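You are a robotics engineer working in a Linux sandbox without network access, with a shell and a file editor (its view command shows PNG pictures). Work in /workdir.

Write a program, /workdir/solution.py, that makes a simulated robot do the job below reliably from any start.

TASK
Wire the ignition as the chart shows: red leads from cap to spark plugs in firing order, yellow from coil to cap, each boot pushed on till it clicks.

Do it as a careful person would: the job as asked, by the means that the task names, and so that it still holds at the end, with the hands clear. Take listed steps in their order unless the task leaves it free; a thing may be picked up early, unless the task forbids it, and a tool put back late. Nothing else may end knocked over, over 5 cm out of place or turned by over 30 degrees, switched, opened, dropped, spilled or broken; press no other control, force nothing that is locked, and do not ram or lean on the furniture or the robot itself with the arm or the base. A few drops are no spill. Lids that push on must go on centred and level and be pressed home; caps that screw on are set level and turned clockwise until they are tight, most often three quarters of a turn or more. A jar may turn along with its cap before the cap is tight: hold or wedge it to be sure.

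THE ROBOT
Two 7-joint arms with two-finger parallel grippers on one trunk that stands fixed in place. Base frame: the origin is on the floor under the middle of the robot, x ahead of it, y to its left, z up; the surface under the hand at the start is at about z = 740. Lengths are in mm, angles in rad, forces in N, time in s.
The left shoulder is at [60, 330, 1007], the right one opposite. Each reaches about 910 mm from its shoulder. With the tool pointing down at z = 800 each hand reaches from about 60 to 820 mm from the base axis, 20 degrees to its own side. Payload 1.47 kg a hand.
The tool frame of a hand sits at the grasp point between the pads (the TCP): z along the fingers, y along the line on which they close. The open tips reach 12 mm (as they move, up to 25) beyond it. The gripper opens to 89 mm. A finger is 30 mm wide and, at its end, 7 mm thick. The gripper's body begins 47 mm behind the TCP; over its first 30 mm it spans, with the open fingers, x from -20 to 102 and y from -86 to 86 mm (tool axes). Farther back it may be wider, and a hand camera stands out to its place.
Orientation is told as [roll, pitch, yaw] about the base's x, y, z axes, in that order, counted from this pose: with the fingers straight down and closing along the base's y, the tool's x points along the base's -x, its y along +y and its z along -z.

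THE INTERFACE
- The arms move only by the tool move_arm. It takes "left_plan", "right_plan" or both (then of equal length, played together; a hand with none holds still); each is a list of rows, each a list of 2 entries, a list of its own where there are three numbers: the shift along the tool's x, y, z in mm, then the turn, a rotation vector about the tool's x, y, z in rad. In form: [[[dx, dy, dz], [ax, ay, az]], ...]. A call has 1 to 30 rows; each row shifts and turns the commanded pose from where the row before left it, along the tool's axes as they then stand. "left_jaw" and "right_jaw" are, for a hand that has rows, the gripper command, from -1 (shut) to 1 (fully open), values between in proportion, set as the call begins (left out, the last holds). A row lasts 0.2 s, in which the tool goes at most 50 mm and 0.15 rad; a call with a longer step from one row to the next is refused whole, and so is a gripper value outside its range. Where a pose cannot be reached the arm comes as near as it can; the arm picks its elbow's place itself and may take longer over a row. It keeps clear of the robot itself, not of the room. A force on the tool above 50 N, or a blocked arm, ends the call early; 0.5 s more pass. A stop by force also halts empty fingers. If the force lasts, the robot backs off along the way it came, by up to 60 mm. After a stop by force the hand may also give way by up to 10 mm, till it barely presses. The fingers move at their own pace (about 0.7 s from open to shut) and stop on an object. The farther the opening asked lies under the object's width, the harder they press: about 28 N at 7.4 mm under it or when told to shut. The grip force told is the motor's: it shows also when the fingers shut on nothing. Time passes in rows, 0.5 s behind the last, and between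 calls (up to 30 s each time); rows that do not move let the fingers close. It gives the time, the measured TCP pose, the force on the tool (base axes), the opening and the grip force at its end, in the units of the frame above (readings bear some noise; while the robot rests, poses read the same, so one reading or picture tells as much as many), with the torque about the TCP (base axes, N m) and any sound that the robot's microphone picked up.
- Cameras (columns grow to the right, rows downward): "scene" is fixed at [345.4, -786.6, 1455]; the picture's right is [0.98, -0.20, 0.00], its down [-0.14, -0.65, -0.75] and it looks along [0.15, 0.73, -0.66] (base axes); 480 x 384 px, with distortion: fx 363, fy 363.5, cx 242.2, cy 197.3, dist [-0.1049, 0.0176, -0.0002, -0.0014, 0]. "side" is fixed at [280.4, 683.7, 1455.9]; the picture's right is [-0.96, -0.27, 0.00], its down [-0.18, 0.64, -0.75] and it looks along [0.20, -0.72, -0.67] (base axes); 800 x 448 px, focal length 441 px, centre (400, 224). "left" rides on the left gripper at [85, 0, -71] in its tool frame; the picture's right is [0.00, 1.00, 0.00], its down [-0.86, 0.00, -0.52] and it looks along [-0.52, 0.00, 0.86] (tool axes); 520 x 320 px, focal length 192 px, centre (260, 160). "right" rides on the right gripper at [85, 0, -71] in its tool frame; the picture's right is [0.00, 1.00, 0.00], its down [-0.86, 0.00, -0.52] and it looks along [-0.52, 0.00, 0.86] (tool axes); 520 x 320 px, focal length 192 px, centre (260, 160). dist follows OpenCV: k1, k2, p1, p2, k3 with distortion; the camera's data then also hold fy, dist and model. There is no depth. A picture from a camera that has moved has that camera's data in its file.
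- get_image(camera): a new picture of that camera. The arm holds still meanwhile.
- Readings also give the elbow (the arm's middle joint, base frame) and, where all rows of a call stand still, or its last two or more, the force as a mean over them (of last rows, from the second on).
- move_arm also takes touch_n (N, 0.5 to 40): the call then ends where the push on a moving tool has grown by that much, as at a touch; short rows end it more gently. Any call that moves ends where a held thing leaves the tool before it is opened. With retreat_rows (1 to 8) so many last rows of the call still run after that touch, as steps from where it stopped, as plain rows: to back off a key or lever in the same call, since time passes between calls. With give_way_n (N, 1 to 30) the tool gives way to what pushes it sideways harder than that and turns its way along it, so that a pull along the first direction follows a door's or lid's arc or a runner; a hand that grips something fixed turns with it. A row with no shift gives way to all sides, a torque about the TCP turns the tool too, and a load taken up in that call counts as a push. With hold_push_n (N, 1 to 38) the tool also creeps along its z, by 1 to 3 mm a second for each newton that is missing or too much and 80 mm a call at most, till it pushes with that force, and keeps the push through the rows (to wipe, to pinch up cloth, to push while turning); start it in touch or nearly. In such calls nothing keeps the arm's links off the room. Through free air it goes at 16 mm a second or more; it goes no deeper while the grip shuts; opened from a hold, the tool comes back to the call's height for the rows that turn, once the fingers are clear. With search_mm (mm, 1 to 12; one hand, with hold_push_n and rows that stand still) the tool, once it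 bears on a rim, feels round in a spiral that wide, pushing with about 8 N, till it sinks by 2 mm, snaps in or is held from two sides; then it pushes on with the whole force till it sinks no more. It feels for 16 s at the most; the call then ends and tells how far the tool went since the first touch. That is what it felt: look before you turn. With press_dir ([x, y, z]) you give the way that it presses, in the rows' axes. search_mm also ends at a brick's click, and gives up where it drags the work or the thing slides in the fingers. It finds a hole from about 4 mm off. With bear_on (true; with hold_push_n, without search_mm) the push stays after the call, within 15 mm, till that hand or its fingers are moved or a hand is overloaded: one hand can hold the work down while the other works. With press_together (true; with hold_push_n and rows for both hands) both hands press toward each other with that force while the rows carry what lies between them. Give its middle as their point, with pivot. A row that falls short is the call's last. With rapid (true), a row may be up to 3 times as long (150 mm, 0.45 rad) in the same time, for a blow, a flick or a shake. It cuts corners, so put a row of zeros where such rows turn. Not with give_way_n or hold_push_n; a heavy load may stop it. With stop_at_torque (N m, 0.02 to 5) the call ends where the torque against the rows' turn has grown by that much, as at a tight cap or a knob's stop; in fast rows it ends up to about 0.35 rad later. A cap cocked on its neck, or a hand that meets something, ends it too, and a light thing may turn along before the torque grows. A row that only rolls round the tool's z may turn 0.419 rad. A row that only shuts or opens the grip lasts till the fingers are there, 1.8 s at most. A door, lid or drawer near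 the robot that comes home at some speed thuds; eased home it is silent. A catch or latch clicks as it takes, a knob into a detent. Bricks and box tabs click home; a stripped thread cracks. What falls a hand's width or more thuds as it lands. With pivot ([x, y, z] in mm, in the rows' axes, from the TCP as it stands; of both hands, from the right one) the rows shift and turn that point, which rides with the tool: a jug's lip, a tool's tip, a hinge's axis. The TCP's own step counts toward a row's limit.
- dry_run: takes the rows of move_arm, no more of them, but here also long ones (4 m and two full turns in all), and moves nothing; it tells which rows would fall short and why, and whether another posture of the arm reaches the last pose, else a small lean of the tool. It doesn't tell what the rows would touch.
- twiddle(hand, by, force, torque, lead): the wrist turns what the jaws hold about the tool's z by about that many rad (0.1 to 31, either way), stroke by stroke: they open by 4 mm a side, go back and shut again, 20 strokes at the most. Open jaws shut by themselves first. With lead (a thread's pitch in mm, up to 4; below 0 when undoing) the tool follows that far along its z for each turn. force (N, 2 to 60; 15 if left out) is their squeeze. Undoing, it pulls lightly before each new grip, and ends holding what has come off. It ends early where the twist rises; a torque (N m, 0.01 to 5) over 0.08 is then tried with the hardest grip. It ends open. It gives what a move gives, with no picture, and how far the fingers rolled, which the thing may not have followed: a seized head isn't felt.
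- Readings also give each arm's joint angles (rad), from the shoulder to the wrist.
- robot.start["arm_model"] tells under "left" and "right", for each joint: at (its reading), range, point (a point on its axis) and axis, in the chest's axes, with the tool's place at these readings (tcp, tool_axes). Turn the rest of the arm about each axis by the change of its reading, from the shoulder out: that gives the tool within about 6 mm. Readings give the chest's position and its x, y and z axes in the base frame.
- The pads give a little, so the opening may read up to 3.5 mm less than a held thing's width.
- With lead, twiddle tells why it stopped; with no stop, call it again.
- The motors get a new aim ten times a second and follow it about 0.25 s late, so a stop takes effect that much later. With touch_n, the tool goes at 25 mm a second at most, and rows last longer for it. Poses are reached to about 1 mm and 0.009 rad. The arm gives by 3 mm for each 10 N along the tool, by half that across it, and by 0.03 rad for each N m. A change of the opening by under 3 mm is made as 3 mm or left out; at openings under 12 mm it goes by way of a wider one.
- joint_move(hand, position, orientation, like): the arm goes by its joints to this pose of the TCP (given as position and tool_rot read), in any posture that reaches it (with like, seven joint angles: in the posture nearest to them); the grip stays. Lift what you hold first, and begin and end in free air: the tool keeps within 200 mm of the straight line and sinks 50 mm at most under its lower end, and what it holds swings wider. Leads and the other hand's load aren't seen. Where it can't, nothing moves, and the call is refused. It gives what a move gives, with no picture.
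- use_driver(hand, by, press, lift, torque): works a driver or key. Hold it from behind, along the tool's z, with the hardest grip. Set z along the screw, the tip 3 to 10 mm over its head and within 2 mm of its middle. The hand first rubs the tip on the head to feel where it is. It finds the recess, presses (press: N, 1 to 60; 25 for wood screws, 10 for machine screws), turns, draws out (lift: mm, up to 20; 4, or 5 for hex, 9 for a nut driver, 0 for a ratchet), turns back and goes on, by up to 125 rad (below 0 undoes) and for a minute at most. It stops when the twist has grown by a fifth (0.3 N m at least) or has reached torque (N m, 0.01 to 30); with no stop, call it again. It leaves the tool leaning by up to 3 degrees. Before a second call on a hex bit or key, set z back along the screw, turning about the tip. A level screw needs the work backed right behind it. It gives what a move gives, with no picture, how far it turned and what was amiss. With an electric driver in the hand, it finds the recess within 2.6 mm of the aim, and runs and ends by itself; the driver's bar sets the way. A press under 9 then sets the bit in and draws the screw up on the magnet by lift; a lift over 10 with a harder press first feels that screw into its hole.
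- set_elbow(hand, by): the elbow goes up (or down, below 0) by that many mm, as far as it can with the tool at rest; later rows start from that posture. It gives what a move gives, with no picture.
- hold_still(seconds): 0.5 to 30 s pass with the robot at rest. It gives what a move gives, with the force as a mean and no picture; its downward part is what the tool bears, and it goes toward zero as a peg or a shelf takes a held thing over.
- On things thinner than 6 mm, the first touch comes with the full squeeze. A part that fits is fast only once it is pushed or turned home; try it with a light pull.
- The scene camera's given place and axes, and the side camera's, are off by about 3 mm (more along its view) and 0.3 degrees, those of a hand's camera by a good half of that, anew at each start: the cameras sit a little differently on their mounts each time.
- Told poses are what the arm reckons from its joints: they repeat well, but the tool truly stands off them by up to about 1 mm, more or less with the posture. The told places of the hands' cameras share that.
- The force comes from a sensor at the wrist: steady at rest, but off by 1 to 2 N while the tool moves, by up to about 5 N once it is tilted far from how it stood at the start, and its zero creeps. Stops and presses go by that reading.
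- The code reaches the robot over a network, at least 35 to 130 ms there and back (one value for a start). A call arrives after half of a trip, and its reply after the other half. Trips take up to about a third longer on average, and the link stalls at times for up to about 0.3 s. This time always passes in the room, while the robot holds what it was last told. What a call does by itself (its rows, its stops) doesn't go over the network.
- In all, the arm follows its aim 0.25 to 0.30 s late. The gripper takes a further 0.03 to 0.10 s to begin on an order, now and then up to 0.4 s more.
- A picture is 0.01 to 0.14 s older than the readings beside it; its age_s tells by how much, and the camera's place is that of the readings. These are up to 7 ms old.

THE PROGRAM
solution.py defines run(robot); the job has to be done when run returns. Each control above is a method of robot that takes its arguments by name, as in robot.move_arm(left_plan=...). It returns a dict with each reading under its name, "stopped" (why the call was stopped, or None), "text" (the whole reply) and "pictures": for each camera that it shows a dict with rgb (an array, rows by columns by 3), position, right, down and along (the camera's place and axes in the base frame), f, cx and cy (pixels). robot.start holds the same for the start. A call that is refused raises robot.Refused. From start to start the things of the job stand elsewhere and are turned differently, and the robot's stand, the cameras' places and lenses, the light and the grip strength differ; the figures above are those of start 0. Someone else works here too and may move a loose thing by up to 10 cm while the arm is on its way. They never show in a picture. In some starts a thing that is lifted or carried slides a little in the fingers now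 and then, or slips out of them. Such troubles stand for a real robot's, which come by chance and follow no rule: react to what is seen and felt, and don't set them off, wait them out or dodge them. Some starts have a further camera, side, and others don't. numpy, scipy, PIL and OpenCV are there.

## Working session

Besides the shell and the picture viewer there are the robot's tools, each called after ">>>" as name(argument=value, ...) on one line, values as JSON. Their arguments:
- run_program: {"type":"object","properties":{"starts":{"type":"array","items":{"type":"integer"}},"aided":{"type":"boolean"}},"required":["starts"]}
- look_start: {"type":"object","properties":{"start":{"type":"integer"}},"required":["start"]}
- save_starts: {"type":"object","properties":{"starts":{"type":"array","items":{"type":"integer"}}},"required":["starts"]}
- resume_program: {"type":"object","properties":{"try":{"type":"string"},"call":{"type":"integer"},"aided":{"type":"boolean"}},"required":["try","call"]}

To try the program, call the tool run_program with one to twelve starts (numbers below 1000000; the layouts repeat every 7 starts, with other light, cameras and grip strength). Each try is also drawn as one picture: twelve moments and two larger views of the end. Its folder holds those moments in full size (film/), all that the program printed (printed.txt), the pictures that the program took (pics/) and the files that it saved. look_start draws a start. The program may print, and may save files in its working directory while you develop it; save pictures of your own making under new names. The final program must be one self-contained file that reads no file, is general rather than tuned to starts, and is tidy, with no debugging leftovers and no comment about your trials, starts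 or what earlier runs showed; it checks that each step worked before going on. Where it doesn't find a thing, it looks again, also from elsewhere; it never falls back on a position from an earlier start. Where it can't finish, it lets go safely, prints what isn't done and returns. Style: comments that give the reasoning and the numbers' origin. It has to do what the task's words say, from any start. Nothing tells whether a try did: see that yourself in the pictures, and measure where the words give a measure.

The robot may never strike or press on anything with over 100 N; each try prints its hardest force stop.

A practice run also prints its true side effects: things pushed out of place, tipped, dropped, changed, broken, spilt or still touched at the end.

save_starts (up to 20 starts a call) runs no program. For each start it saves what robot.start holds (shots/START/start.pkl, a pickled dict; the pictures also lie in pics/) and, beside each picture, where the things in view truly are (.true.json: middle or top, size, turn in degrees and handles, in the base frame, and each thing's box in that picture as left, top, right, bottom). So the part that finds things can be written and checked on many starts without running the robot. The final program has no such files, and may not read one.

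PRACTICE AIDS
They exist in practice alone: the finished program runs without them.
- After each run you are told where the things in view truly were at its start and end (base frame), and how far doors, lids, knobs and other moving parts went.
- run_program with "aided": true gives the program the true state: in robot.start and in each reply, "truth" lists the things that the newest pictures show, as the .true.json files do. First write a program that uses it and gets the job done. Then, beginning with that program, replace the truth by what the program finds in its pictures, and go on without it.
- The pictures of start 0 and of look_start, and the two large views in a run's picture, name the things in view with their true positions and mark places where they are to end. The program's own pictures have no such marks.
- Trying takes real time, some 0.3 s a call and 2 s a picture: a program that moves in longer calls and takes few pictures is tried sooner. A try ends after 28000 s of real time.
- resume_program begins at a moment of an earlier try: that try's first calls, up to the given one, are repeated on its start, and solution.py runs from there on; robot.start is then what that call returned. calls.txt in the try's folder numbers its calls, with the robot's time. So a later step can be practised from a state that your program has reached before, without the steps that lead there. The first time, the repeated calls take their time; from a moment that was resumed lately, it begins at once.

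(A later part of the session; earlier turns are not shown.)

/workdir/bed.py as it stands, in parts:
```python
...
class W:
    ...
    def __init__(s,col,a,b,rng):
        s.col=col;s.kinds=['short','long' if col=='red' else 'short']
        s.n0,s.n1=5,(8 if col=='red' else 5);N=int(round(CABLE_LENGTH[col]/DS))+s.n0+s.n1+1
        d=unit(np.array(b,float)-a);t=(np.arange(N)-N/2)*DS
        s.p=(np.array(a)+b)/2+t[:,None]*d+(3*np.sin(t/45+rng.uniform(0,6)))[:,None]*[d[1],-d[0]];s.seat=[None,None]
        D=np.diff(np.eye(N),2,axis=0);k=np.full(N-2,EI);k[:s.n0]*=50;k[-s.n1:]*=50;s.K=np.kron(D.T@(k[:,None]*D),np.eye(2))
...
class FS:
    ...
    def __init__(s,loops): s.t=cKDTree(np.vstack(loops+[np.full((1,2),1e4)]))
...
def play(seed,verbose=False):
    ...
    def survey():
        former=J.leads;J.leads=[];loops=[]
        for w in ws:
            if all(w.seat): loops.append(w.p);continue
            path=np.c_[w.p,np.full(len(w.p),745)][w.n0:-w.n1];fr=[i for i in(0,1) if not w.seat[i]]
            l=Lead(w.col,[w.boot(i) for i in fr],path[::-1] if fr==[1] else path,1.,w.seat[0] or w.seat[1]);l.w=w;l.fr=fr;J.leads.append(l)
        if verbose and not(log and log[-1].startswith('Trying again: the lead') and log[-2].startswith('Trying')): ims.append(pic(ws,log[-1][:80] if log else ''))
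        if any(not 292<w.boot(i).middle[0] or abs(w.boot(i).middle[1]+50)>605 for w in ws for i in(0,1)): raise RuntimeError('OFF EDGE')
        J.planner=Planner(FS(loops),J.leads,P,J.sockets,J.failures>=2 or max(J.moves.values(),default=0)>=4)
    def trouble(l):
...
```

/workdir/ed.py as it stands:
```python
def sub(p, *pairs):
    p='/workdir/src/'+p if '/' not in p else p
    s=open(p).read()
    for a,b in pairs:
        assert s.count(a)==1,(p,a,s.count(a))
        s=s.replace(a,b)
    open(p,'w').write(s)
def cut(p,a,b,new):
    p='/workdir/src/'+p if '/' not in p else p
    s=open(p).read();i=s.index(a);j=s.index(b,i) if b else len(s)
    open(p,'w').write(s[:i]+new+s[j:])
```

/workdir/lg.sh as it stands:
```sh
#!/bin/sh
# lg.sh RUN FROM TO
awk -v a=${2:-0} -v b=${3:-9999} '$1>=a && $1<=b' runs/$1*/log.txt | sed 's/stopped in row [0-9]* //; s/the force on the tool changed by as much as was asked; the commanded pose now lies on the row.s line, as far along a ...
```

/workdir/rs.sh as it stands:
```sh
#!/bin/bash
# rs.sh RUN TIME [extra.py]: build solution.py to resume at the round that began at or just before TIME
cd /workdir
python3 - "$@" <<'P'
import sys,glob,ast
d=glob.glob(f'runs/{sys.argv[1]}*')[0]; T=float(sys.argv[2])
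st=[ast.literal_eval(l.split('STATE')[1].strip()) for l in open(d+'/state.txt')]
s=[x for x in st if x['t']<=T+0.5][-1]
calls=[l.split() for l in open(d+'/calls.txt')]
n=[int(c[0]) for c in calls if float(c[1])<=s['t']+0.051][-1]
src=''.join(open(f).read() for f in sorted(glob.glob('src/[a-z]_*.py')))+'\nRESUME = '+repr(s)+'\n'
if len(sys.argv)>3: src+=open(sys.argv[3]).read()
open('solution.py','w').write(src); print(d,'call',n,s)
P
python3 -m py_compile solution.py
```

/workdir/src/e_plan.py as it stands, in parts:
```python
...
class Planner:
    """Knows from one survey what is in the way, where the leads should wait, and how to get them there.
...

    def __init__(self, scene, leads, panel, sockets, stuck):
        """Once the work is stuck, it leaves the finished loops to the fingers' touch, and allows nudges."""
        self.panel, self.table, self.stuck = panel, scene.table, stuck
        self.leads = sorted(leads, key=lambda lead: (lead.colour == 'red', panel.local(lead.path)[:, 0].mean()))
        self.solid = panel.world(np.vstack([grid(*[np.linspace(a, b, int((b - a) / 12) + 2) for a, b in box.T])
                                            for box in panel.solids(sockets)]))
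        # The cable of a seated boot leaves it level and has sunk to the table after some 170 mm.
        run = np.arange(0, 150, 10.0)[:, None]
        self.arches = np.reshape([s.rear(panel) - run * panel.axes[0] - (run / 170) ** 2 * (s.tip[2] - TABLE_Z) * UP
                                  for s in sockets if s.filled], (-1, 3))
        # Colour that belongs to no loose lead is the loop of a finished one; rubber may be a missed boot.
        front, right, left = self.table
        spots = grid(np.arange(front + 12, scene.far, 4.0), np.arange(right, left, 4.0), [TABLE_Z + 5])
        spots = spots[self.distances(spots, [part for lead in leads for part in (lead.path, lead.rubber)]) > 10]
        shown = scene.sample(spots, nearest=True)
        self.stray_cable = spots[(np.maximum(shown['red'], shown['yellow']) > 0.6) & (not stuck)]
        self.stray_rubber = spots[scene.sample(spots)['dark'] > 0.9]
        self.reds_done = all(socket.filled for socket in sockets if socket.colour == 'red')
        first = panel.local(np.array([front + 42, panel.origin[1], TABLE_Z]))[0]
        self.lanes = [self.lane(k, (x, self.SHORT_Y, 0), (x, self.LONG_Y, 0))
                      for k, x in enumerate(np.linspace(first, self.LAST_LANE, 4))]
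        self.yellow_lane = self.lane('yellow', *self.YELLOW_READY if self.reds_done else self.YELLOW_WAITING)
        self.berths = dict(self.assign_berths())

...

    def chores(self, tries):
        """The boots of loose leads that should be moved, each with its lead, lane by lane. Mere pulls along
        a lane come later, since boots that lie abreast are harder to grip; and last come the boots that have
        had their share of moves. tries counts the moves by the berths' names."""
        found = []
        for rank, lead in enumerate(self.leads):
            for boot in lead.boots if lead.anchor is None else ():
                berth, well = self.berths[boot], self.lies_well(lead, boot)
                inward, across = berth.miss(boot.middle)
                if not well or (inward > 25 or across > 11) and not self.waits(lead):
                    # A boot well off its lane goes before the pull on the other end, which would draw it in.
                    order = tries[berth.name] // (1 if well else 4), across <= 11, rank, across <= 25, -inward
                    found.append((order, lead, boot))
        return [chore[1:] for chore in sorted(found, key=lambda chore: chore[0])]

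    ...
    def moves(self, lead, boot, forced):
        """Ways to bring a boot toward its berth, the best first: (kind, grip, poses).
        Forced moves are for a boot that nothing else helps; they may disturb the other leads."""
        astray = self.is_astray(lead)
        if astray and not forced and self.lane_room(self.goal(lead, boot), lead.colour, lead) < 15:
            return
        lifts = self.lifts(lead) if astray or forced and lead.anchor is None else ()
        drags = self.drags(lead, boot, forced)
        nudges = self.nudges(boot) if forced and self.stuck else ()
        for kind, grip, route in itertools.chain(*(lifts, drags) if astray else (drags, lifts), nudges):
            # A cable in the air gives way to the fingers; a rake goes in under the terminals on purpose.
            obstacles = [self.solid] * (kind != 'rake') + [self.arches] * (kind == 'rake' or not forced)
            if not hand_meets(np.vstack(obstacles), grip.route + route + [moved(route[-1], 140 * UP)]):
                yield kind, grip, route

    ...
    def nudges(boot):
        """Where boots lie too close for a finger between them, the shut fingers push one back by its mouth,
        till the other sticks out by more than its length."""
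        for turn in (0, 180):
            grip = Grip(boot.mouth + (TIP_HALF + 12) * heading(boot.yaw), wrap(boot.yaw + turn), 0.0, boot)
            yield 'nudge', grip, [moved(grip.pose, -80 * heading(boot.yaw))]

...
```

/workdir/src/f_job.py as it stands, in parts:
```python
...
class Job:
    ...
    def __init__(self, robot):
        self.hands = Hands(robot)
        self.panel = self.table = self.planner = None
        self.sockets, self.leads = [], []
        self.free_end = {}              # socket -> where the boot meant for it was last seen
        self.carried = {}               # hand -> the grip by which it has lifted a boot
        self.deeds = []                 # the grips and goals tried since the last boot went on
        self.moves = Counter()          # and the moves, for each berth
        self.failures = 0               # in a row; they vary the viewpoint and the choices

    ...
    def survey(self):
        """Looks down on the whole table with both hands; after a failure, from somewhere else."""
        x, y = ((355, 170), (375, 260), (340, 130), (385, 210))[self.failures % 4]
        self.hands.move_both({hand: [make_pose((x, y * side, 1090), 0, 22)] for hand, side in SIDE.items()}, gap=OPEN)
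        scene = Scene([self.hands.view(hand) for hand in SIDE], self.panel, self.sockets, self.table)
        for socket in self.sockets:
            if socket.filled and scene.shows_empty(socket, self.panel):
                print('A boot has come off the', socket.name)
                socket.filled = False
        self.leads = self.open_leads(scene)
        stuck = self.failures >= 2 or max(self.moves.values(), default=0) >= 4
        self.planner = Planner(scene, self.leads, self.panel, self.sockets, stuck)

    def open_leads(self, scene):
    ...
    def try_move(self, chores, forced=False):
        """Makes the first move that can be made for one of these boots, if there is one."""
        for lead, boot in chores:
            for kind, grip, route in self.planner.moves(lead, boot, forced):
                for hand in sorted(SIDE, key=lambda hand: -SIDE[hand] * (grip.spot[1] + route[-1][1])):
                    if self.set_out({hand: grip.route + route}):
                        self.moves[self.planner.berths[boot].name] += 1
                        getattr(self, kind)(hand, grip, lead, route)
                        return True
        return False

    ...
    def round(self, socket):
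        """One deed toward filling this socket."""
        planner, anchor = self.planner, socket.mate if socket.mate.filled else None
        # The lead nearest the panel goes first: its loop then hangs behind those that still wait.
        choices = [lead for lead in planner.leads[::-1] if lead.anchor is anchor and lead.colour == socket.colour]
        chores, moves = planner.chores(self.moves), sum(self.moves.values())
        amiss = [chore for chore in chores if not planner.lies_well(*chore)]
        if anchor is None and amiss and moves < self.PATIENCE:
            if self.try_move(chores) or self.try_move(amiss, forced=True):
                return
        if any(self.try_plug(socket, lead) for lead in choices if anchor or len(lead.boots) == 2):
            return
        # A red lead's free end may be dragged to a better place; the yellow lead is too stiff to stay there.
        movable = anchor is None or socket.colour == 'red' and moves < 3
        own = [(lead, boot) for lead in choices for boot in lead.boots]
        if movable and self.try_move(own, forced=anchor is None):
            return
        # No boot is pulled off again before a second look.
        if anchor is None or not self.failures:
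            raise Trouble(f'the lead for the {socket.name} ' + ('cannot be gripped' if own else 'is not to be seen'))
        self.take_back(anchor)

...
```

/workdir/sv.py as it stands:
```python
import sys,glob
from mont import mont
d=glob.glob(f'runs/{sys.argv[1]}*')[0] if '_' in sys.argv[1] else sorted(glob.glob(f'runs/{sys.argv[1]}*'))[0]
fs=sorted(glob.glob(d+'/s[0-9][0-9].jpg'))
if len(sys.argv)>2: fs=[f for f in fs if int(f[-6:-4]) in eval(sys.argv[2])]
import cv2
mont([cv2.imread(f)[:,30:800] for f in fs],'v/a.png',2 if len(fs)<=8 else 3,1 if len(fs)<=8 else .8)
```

>>> run_program(starts=[7,8,9,10,12,13], aided=true)

```text
start 7: the program ran to its end; ended at 805 s after 408 calls; force stops 0; side effects: ig lead1 b on the floor; picture: runs/035_start7/film.png
truly, at the start (base frame, mm): red plug lead middle [321.0, 55.0, 745.0]; short boot middle [326.0, 315.0, 750.0], turned 179.0 degrees; long boot middle [315.0, -214.0, 749.0], turned -1.0 degrees; red plug lead middle [376.0, -128.0, 745.0]; short boot middle [380.0, 132.0, 750.0], turned 179.0 degrees; long boot middle [372.0, -397.0, 749.0], turned -1.0 degrees; red plug lead middle [530.0, 45.0, 745.0]; short boot middle [528.0, 305.0, 750.0], turned 179.0 degrees; long boot middle [529.0, -225.0, 749.0], turned 0.0 degrees; red plug lead middle [489.0, -101.0, 745.0]; short boot middle [549.0, 151.0, 750.0], turned -29.0 degrees; long boot middle [432.0, -364.0, 749.0], turned 168.0 degrees; yellow coil lead middle [579.0, 119.0, 745.0]; short boot middle [613.0, 301.0, 750.0], turned -9.0 degrees; short boot middle [546.0, -63.0, 750.0], turned 167.0 degrees
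truly, at the end (base frame, mm): red plug lead middle [434.0, -100.0, 791.0]; short boot middle [570.0, -10.0, 838.0], turned -88.0 degrees; long boot middle [559.0, -202.0, 802.0], turned -90.0 degrees; red plug lead middle [274.0, 71.0, 32.0]; short boot middle [129.0, -139.0, 55.0], turned -17.0 degrees; long boot middle [443.0, 277.0, 9.0], turned 138.0 degrees; red plug lead middle [443.0, -122.0, 767.0]; short boot middle [570.0, 11.0, 788.0], turned 87.0 degrees; long boot middle [559.0, -258.0, 802.0], turned 91.0 degrees; red plug lead middle [435.0, -36.0, 777.0]; short boot middle [570.0, 60.0, 809.0], turned 84.0 degrees; long boot middle [558.0, -146.0, 802.0], turned -91.0 degrees; yellow coil lead middle [531.0, 442.0, 745.0]; short boot middle [350.0, 480.0, 750.0], turned 66.0 degrees; short boot middle [713.0, 407.0, 750.0], turned -100.0 degrees; black pulley middle [455.0, 845.0, 753.0], turned -90.0 degrees
DROP at 430 left 4 [465. -11. 882.   0.  30.  -0.]
Trying again: dropped on purpose
DROP at 778 left 6 [464.  39. 884.  -0.  30.   0.]
Trying again: dropped on purpose
Trying again: the lead for the cap tower for plug 1 is not to be seen
Trying again: the lead for the cap tower for plug 1 is not to be seen
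Trying again: the lead for the cap tower for plug 1 is not to be seen
Trying again: the lead for the cap tower for plug 1 is not to be seen
Trying again: the lead for the cap tower for plug 1 is not to be seen
Trying again: the lead for the cap tower for plug 1 is not to be seen
Giving up: the lead for the cap tower for plug 1 is not to be seen
Not done: no boot on the cap tower for plug 1
Not done: no boot on the plug 1
Not done: no boot on the coil
Not done: no boot on the cap's middle tower

start 8: the program ran to its end; ended at 1133 s after 596 calls; force stops 0; side effects: none; picture: runs/035_start8/film.png
truly, at the start (base frame, mm): red plug lead middle [321.0, 43.0, 745.0]; short boot middle [320.0, 303.0, 750.0], turned 180.0 degrees; long boot middle [322.0, -226.0, 749.0], turned 0.0 degrees; red plug lead middle [388.0, -134.0, 745.0]; short boot middle [379.0, 126.0, 750.0], turned -178.0 degrees; long boot middle [397.0, -403.0, 749.0], turned 2.0 degrees; red plug lead middle [547.0, 92.0, 745.0]; short boot middle [527.0, 352.0, 750.0], turned -178.0 degrees; long boot middle [560.0, -176.0, 749.0], turned -3.0 degrees; red plug lead middle [542.0, 34.0, 747.0]; short boot middle [629.0, 278.0, 750.0], turned 157.0 degrees; long boot middle [486.0, -229.0, 749.0], turned -8.0 degrees; yellow coil lead middle [522.0, 15.0, 748.0]; short boot middle [502.0, 199.0, 750.0], turned -174.0 degrees; short boot middle [539.0, -169.0, 750.0], turned -1.0 degrees
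truly, at the end (base frame, mm): red plug lead middle [433.0, -17.0, 797.0]; short boot middle [570.0, 41.0, 859.0], turned 85.0 degrees; long boot middle [559.0, -90.0, 802.0], turned -93.0 degrees; red plug lead middle [436.0, -96.0, 785.0]; short boot middle [569.0, -11.0, 837.0], turned -64.0 degrees; long boot middle [560.0, -202.0, 802.0], turned -91.0 degrees; red plug lead middle [442.0, -122.0, 769.0]; short boot middle [570.0, 11.0, 788.0], turned 89.0 degrees; long boot middle [558.0, -258.0, 802.0], turned 92.0 degrees; red plug lead middle [436.0, -44.0, 777.0]; short boot middle [570.0, 60.0, 809.0], turned -92.0 degrees; long boot middle [559.0, -146.0, 802.0], turned -88.0 degrees; yellow coil lead middle [466.0, 88.0, 808.0]; short boot middle [564.0, 155.0, 802.0], turned -79.0 degrees; short boot middle [558.0, 25.0, 824.0], turned -100.0 degrees; black pulley middle [455.0, 845.0, 753.0], turned -90.0 degrees
DROP at 384 left 2 [464.  59. 840.   0.  30.  -0.]
Trying again: dropped on purpose
DROP at 602 left 4 [392.  82. 881.  80.  30.  -0.]
Trying again: dropped on purpose
DROP at 660 right 5 [ 418. -261.  890.  -23.   30.    0.]
Trying again: dropped on purpose
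DROP at 751 right 7 [ 433. -100.  890.   -3.   30.    0.]
Trying again: dropped on purpose
DROP yellow at 960 left [414. 356. 890.  60.  15.  -0.]
Trying again: dropped on purpose
DROP yellow at 1027 right [388. -42. 909. -60.  15.   0.]
Trying again: dropped on purpose

start 9: the program ran to its end; ended at 839 s after 467 calls; force stops 0; side effects: none; picture: runs/035_start9/film.png
truly, at the start (base frame, mm): red plug lead middle [330.0, 72.0, 745.0]; short boot middle [339.0, 332.0, 750.0], turned 178.0 degrees; long boot middle [321.0, -197.0, 749.0], turned -2.0 degrees; red plug lead middle [364.0, -95.0, 745.0]; short boot middle [364.0, 165.0, 750.0], turned 180.0 degrees; long boot middle [364.0, -364.0, 749.0], turned 0.0 degrees; red plug lead middle [413.0, 31.0, 745.0]; short boot middle [386.0, 289.0, 750.0], turned -174.0 degrees; long boot middle [441.0, -237.0, 749.0], turned 6.0 degrees; red plug lead middle [537.0, -104.0, 747.0]; short boot middle [451.0, 139.0, 750.0], turned -141.0 degrees; long boot middle [557.0, -368.0, 749.0], turned -5.0 degrees; yellow coil lead middle [531.0, 82.0, 745.0]; short boot middle [575.0, 262.0, 750.0], turned 168.0 degrees; short boot middle [473.0, -93.0, 750.0], turned -21.0 degrees
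truly, at the end (base frame, mm): red plug lead middle [434.0, -9.0, 800.0]; short boot middle [570.0, 40.0, 859.0], turned -94.0 degrees; long boot middle [558.0, -90.0, 801.0], turned -81.0 degrees; red plug lead middle [437.0, -92.0, 784.0]; short boot middle [570.0, -10.0, 837.0], turned 61.0 degrees; long boot middle [559.0, -202.0, 801.0], turned -96.0 degrees; red plug lead middle [436.0, -41.0, 773.0]; short boot middle [570.0, 60.0, 809.0], turned 80.0 degrees; long boot middle [559.0, -146.0, 801.0], turned -111.0 degrees; red plug lead middle [443.0, -114.0, 767.0]; short boot middle [570.0, 11.0, 788.0], turned 83.0 degrees; long boot middle [559.0, -258.0, 802.0], turned -117.0 degrees; yellow coil lead middle [466.0, 89.0, 807.0]; short boot middle [558.0, 25.0, 823.0], turned 71.0 degrees; short boot middle [564.0, 155.0, 802.0], turned 106.0 degrees; black pulley middle [455.0, 845.0, 753.0], turned -90.0 degrees
DROP at 272 left 0 [464. -19. 890.  11.  30.  22.]
Trying again: dropped on purpose
DROP at 603 right 7 [438. -90. 861.   0.  30.   0.]
Trying again: dropped on purpose

start 10: the program ran to its end; ended at 945 s after 501 calls; force stops 0; side effects: none; picture: runs/035_start10/film.png
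truly, at the start (base frame, mm): red plug lead middle [319.0, 9.0, 745.0]; short boot middle [317.0, 269.0, 750.0], turned -180.0 degrees; long boot middle [321.0, -260.0, 749.0], turned 1.0 degrees; red plug lead middle [375.0, -91.0, 745.0]; short boot middle [384.0, 169.0, 750.0], turned 178.0 degrees; long boot middle [367.0, -360.0, 749.0], turned -2.0 degrees; red plug lead middle [562.0, -98.0, 745.0]; short boot middle [571.0, 162.0, 750.0], turned 178.0 degrees; long boot middle [552.0, -367.0, 749.0], turned -4.0 degrees; red plug lead middle [461.0, -13.0, 745.0]; short boot middle [463.0, 247.0, 750.0], turned 180.0 degrees; long boot middle [461.0, -282.0, 749.0], turned 0.0 degrees; yellow coil lead middle [529.0, -76.0, 745.0]; short boot middle [516.0, 109.0, 750.0], turned 7.0 degrees; short boot middle [537.0, -261.0, 750.0], turned 5.0 degrees
truly, at the end (base frame, mm): red plug lead middle [434.0, -11.0, 803.0]; short boot middle [570.0, 40.0, 859.0], turned -92.0 degrees; long boot middle [559.0, -90.0, 802.0], turned 86.0 degrees; red plug lead middle [436.0, -93.0, 784.0]; short boot middle [570.0, -11.0, 837.0], turned 57.0 degrees; long boot middle [559.0, -202.0, 802.0], turned -93.0 degrees; red plug lead middle [441.0, -120.0, 769.0]; short boot middle [570.0, 11.0, 788.0], turned -90.0 degrees; long boot middle [558.0, -258.0, 802.0], turned -90.0 degrees; red plug lead middle [436.0, -33.0, 774.0]; short boot middle [569.0, 60.0, 809.0], turned 74.0 degrees; long boot middle [560.0, -146.0, 801.0], turned -99.0 degrees; yellow coil lead middle [466.0, 90.0, 818.0]; short boot middle [564.0, 155.0, 802.0], turned 93.0 degrees; short boot middle [558.0, 25.0, 824.0], turned 94.0 degrees; black pulley middle [455.0, 845.0, 753.0],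 turned -90.0 degrees
DROP at 320 left 0 [467. -22. 890.  11.  30.  22.]
Trying again: dropped on purpose
DROP at 695 right 7 [437. -92. 861.   0.  30.  -0.]
Trying again: dropped on purpose

start 12: the program ran to its end; ended at 2255 s after 990 calls; force stops 0; side effects: none; picture: runs/035_start12/film.png
truly, at the start (base frame, mm): red plug lead middle [323.0, -75.0, 745.0]; short boot middle [320.0, 185.0, 750.0], turned -179.0 degrees; long boot middle [327.0, -344.0, 749.0], turned 1.0 degrees; red plug lead middle [367.0, -97.0, 745.0]; short boot middle [372.0, 163.0, 750.0], turned 179.0 degrees; long boot middle [363.0, -366.0, 749.0], turned -1.0 degrees; red plug lead middle [428.0, -84.0, 745.0]; short boot middle [416.0, 175.0, 750.0], turned -175.0 degrees; long boot middle [434.0, -353.0, 749.0], turned 1.0 degrees; red plug lead middle [541.0, -117.0, 745.0]; short boot middle [449.0, 125.0, 749.0], turned -153.0 degrees; long boot middle [595.0, -379.0, 749.0], turned 6.0 degrees; yellow coil lead middle [551.0, 120.0, 745.0]; short boot middle [498.0, 296.0, 750.0], turned -161.0 degrees; short boot middle [595.0, -60.0, 750.0], turned 14.0 degrees
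truly, at the end (base frame, mm): red plug lead middle [433.0, -16.0, 800.0]; short boot middle [570.0, 41.0, 859.0], turned 90.0 degrees; long boot middle [559.0, -90.0, 802.0], turned -96.0 degrees; red plug lead middle [435.0, -95.0, 788.0]; short boot middle [570.0, -11.0, 838.0], turned -76.0 degrees; long boot middle [559.0, -202.0, 802.0], turned -90.0 degrees; red plug lead middle [443.0, -122.0, 767.0]; short boot middle [570.0, 11.0, 788.0], turned 82.0 degrees; long boot middle [559.0, -258.0, 802.0], turned 113.0 degrees; red plug lead middle [436.0, -43.0, 783.0]; short boot middle [570.0, 61.0, 809.0], turned 94.0 degrees; long boot middle [560.0, -146.0, 801.0], turned 86.0 degrees; yellow coil lead middle [465.0, 90.0, 812.0]; short boot middle [564.0, 156.0, 803.0], turned -100.0 degrees; short boot middle [558.0, 25.0, 824.0], turned -90.0 degrees; black pulley middle [455.0, 845.0, 753.0], turned -90.0 degrees
DROP at 266 left 0 [466. -24. 889.   8.  31.  23.]
Trying again: dropped on purpose
DROP at 1770 left 2 [461.  67. 890.  16.  30.  -0.]
Trying again: dropped on purpose
Trying again: stopped in row 1 (right hand): the held thing left the tool; the commanded pose is now the measured one
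DROP at 2062 left 6 [374.  80. 890.  60.  30.   0.]
Trying again: dropped on purpose

start 13: the program ran to its end; ended at 1273 s after 653 calls; force stops 0; side effects: none; picture: runs/035_start13/film.png
truly, at the start (base frame, mm): red plug lead middle [347.0, 41.0, 745.0]; short boot middle [373.0, 299.0, 750.0], turned 174.0 degrees; long boot middle [321.0, -227.0, 749.0], turned -6.0 degrees; red plug lead middle [397.0, -95.0, 745.0]; short boot middle [395.0, 165.0, 750.0], turned -180.0 degrees; long boot middle [400.0, -364.0, 749.0], turned 1.0 degrees; red plug lead middle [422.0, 29.0, 745.0]; short boot middle [423.0, 289.0, 750.0], turned 180.0 degrees; long boot middle [422.0, -240.0, 749.0], turned 0.0 degrees; red plug lead middle [537.0, -144.0, 745.0]; short boot middle [552.0, 116.0, 750.0], turned 177.0 degrees; long boot middle [522.0, -412.0, 749.0], turned -3.0 degrees; yellow coil lead middle [598.0, 142.0, 745.0]; short boot middle [569.0, 325.0, 750.0], turned 9.0 degrees; short boot middle [626.0, -41.0, 750.0], turned -172.0 degrees
truly, at the end (base frame, mm): red plug lead middle [434.0, -17.0, 796.0]; short boot middle [570.0, 40.0, 859.0], turned 78.0 degrees; long boot middle [559.0, -90.0, 802.0], turned -95.0 degrees; red plug lead middle [437.0, -101.0, 788.0]; short boot middle [570.0, -11.0, 838.0], turned 94.0 degrees; long boot middle [558.0, -202.0, 802.0], turned 91.0 degrees; red plug lead middle [434.0, -40.0, 775.0]; short boot middle [570.0, 60.0, 809.0], turned -87.0 degrees; long boot middle [558.0, -146.0, 801.0], turned -91.0 degrees; red plug lead middle [444.0, -117.0, 767.0]; short boot middle [570.0, 11.0, 788.0], turned 87.0 degrees; long boot middle [560.0, -258.0, 802.0], turned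 91.0 degrees; yellow coil lead middle [466.0, 93.0, 808.0]; short boot middle [563.0, 154.0, 801.0], turned 78.0 degrees; short boot middle [558.0, 25.0, 823.0], turned -106.0 degrees; black pulley middle [455.0, 845.0, 753.0], turned -90.0 degrees
Trying again: stopped in row 17 (left hand): the force on the tool changed by as much as was asked; the commanded pose now lies on the row's line, as far along as the tool got
DROP at 330 left 0 [469. -26. 890.   8.  30.  23.]
Trying again: dropped on purpose
DROP at 488 left 2 [460.  66. 890.  16.  30.   0.]
Trying again: dropped on purpose
DROP at 642 left 4 [392.  98. 872.  78.  30.  -0.]
Trying again: dropped on purpose
DROP at 758 right 5 [ 387. -373.  872.  -71.   30.    0.]
Trying again: dropped on purpose
Trying again: stopped in row 3 (right hand): the held thing left the tool; the commanded pose is now the measured one
DROP yellow at 1068 right [354. 100. 890. -96.  15.   0.]
Trying again: dropped on purpose
DROP yellow at 1140 right [377.  -5. 904. -68.  15.  -0.]
Trying again: dropped on purpose
```

```bash
cd /workdir; ./lg.sh 035_start12 255 800 175 | grep -v "held\|joint_move\|sunk\|snap" | sed 's/ | y.*//' | head -44; echo; ./lg.sh 035_start7 740 790 150 | grep -v "held\|joint_move"
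```

```text
 255 plug [('left', 'cap tower for plug 4', [475.0, 111.0, 750.0], 89)]
 266    DROP left 0 [465.9 -24.3 889.2   8.1  30.6  23.1]
 267       stop None thud
 268 Trying again: dropped on purpose
 274 SURVEY 9 r-8 L(426,-416,-88) S(418,118,92) | r-7 S(370,118,90) L(381,-415,-89) | r-7 S(330,118,90) L(334,-415,-89) | r1 S(436,98,75) L(476,-418,-48)
 278 lift right red by long  [ 478. -421.] -48 0.0 [ 473. -417.  768.  -90.]
 329 SURVEY 10 r-7 S(370,117,92) L(381,-415,-89) | r-7 S(418,117,90) L(426,-416,-87) | r-7 S(330,116,90) L(334,-416,-88) | r3 S(576,103,78) L(479,-419,-85)
 333 lift right red by long  [ 479. -423.] -85 0.0 [ 473. -417.  768.  -90.]
 384 SURVEY 11 r-8 S(370,117,91) L(381,-415,-88) | r-7 S(418,117,91) L(426,-416,-88) | r-7 S(330,117,89) L(334,-416,-89) | r-5 L(474,-415,-89) S(565,107,81)
 389 lift right red by long  [ 474. -419.] -89 0.0 [ 473. -417.  768.  -90.]
 440 SURVEY 12 r-8 S(370,116,91) L(381,-416,-89) | r-7 L(426,-416,-88) S(418,117,90) | r-7 L(334,-416,-89) S(330,117,90) | r3 L(474,-414,-86) S(524,113,86)
 440       no reach left [ 474. -418.  766.  -86.    0.    0.] [ 473. -417.  768.  -90.    0.    0.] 0.01
 445 lift right red by long  [ 474. -418.] -86 0.0 [ 473. -477.  768.  -90.]
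 495 SURVEY 13 r-8 S(370,117,91) L(381,-415,-89) | r-7 L(427,-415,-88) S(418,117,90) | r-7 L(335,-415,-89) S(330,117,90) | r4 L(474,-477,-87) S(568,47,78)
 500 lift right red by long  [ 474. -481.] -87 0.0 [ 473. -417.  768.  -90.]
 550 SURVEY 14 r-8 S(370,117,91) L(381,-415,-89) | r-7 S(330,117,90) L(334,-416,-88) | r-7 S(418,117,92) L(426,-415,-86) | r4 S(571,105,77) L(473,-416,-88)
 550       no reach left [ 473. -420.  766.  -88.    0.    0.] [ 473. -417.  768.  -90.    0.    0.] 0.01
 555 lift right red by long  [ 473. -420.] -88 0.0 [ 473. -477.  768.  -90.]
 604 SURVEY 15 r-7 S(370,117,91) L(381,-415,-89) | r-7 S(330,117,90) L(334,-416,-89) | r-7 S(418,117,90) L(426,-416,-88) | r4 S(555,49,81) L(472,-477,-89)
 610 lift right red by long  [ 472. -481.] -89 0.0 [ 473. -417.  768.  -90.]
 660 SURVEY 16 r-7 L(381,-415,-89) S(370,117,92) | r-7 L(335,-416,-89) S(330,117,90) | r-7 L(426,-416,-87) S(418,117,91) | r4 S(571,106,78) L(474,-416,-87)
 660       no reach left [ 474. -420.  766.  -87.    0.    0.] [ 473. -417.  768.  -90.    0.    0.] 0.02
 660       no reach left [ 474. -420.  766.  -87.    0.    0.] [ 473. -477.  768.  -90.    0.    0.] 0.02
 666 lift right red by long  [ 474. -420.] -87 0.0 [ 473. -537.  768.  -90.]
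 718 SURVEY 17 r-7 S(370,117,92) L(381,-416,-88) | r-7 S(418,117,91) L(426,-415,-87) | r-7 L(334,-415,-89) S(330,117,90) | r2 S(555,-12,82) L(474,-538,-88)
 724 lift right red by long  [ 474. -542.] -88 0.0 [ 473. -417.  768.  -90.]
 776 SURVEY 18 r-7 S(370,117,91) L(381,-416,-90) | r-7 S(330,117,91) L(335,-416,-89) | r-7 S(418,116,92) L(426,-416,-87) | r3 L(474,-414,-87) S(572,106,78)
 776       no reach left [ 474. -418.  766.  -87.    0.    0.] [ 473. -417.  768.  -90.    0.    0.] 0.01
 776       no reach left [ 474. -418.  766.  -87.    0.    0.] [ 473. -477.  768.  -90.    0.    0.] 0.02
 782 lift right red by long  [ 474. -418.] -87 0.0 [ 473. -537.  768.  -90.]

 748    sunk, to go [14.1  0.3  1.1] [1.3, -0.9, 0.4]
 751       stop None snap
 758 SURVEY 21 r-7 L(334,-418,-88) S(324,111,104) | y2 S(348,479,165)
 766 plug [('left', 'cap tower for plug 1', [324.0, 111.0, 750.0], 104)]
 778    DROP left 6 [463.7  38.6 884.4  -0.2  30.1   0. ]
 780       stop None thud, thud
 780 Trying again: dropped on purpose
 781       stop None thud
 785 SURVEY 22 y1 S(347,482,163)
 785 Trying again: the lead for the cap tower for plug 1 is not to be seen
 788 SURVEY 23 y3 S(347,479,170)
 788 Trying again: the lead for the cap tower for plug 1 is not to be seen
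 790 SURVEY 24 y1 S(348,480,166)
 790 Trying again: the lead for the cap tower for plug 1 is not to be seen
```

```bash
cd /workdir && python3 - <<'E'
from ed import *
sub('e_plan.py',
('''    def __init__(self, scene, leads, panel, sockets, stuck):
        """Once the work is stuck, it leaves the finished loops to the fingers' touch, and allows nudges."""
        self.panel, self.table, self.stuck = panel, scene.table, stuck
''','''    def __init__(self, scene, leads, panel, sockets, history, failures):
        """history holds the kind and the berth's name for each move since the last boot went on."""
        self.panel, self.table = panel, scene.table
        self.tries = Counter(name for _, name in history)
        self.last_move = {lane: kind for kind, (lane, _) in history}
        # Once the work is stuck, the finished loops are left to the fingers' touch, and nudges are allowed.
        self.stuck = failures >= 2 or max(self.tries.values(), default=0) >= 4
'''),
("& (not stuck)]","& (not self.stuck)]"),
('''    def chores(self, tries):
''','''    def chores(self):
'''),
('''        had their share of moves. tries counts the moves by the berths' names."""''','''        had their share of moves."""'''),
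("order = tries[berth.name]","order = self.tries[berth.name]"),
('''        for kind, grip, route in itertools.chain(*(lifts, drags) if astray else (drags, lifts), nudges):
''','''        # A lead that has just landed askew would land the same way again.
        lift_first = astray and self.last_move.get(self.berths[boot].name[0]) != 'lift'
        for kind, grip, route in itertools.chain(*(lifts, drags) if lift_first else (drags, lifts), nudges):
'''))
sub('f_job.py',
("        self.moves = Counter()          # and the moves, for each berth\n","        self.moves = []                 # and the moves: the kind, and the name of the berth\n"),
('''        stuck = self.failures >= 2 or max(self.moves.values(), default=0) >= 4
        self.planner = Planner(scene, self.leads, self.panel, self.sockets, stuck)
''','''        self.planner = Planner(scene, self.leads, self.panel, self.sockets, self.moves, self.failures)
'''),
('''        socket.filled = False
        self.moves.clear()
''','''        socket.filled = False
        self.moves = [('lift', berth.name)]
'''),
("self.moves[self.planner.berths[boot].name] += 1","self.moves.append((kind, self.planner.berths[boot].name))"),
("        chores, moves = planner.chores(self.moves), sum(self.moves.values())\n","        chores = planner.chores()\n"),
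("amiss and moves < self.PATIENCE","amiss and len(self.moves) < self.PATIENCE"),
("== 'red' and moves < 3","== 'red' and len(self.moves) < 3"))
sub('/workdir/bed.py',("J.failures>=2 or max(J.moves.values(),default=0)>=4","J.moves,J.failures"))
E
./rs.sh 035_start12 326; python3 sv.py 035_start12 '[10,14]'
```

```text
runs/035_start12 call 146 {'t': 325.6, 'panel': [559.86, 27.51, 0.37, 740.0, 21.8], 'table': [290.0, -642.0, 532.0], 'shift': {'left': -1.01, 'right': -0.11}, 'filled': [False, False, False, False, False, False, False, False, False, False], 'yaw': {'left': 0, 'right': -90}, 'free': {}}
```

View /workdir/v/a.png

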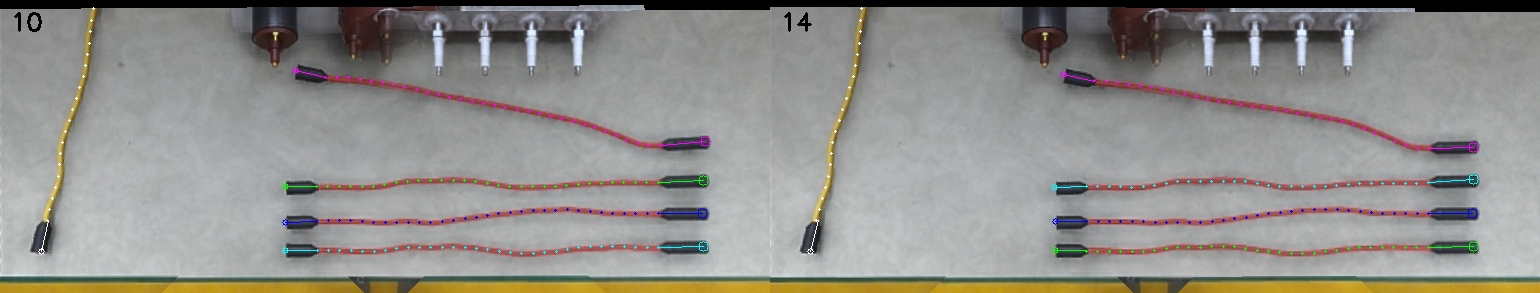

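```bash
cd /workdir && ls && wc -l src/*.py solution.py && cat mk.sh rs.sh lg.sh
```

```text
__pycache__
bed.py
dev.py
ed.py
exp1.py
exp10.py
exp11.py
exp12.py
exp13.py
exp14.py
exp15.py
exp16.py
exp17.py
exp18.py
exp2.py
exp20.py
exp21.py
exp3.py
exp4.py
exp5.py
exp6.py
exp7.py
exp8.py
exp9.py
geo.py
kin.py
lg.sh
lib0.py
lib1.py
log.txt
mk.sh
mont.py
old
pics
rs.sh
runs
shots
solution.py
src
start0
state.txt
sv.py
t1.py
t10.py
t11.py
t12.py
t13.py
t14.py
t15.py
t16.py
t17.py
t18.py
t19.py
t2.py
t3.py
t4.py
t5.py
t6.py
t7.py
t8.py
t9.py
tri.py
v
   132 src/a_base.py
   174 src/b_panel.py
   270 src/c_leads.py
   236 src/d_hands.py
   385 src/e_plan.py
   422 src/f_job.py
   101 src/z_dev.py
  1722 solution.py
  3442 total
#!/bin/sh
cd /workdir; if [ "$1" = final ]; then cat src/[a-y]_*.py > solution.py; else cat src/[a-z]_*.py > solution.py; fi; python3 -m py_compile solution.py && wc -l solution.py
#!/bin/bash
# rs.sh RUN TIME [extra.py]: build solution.py to resume at the round that began at or just before TIME
cd /workdir
python3 - "$@" <<'P'
import sys,glob,ast
d=glob.glob(f'runs/{sys.argv[1]}*')[0]; T=float(sys.argv[2])
st=[ast.literal_eval(l.split('STATE')[1].strip()) for l in open(d+'/state.txt')]
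s=[x for x in st if x['t']<=T+0.5][-1]
calls=[l.split() for l in open(d+'/calls.txt')]
n=[int(c[0]) for c in calls if float(c[1])<=s['t']+0.051][-1]
src=''.join(open(f).read() for f in sorted(glob.glob('src/[a-z]_*.py')))+'\nRESUME = '+repr(s)+'\n'
if len(sys.argv)>3: src+=open(sys.argv[3]).read()
open('solution.py','w').write(src); print(d,'call',n,s)
P
python3 -m py_compile solution.py
#!/bin/sh
# lg.sh RUN FROM TO
awk -v a=${2:-0} -v b=${3:-9999} '$1>=a && $1<=b' runs/$1*/log.txt | sed 's/stopped in row [0-9]* //; s/the force on the tool changed by as much as was asked; the commanded pose now lies on the row.s line, as far along as the tool got/touch/; s/np.float64//g; s/array//g' | cut -c1-${4:-215}
```

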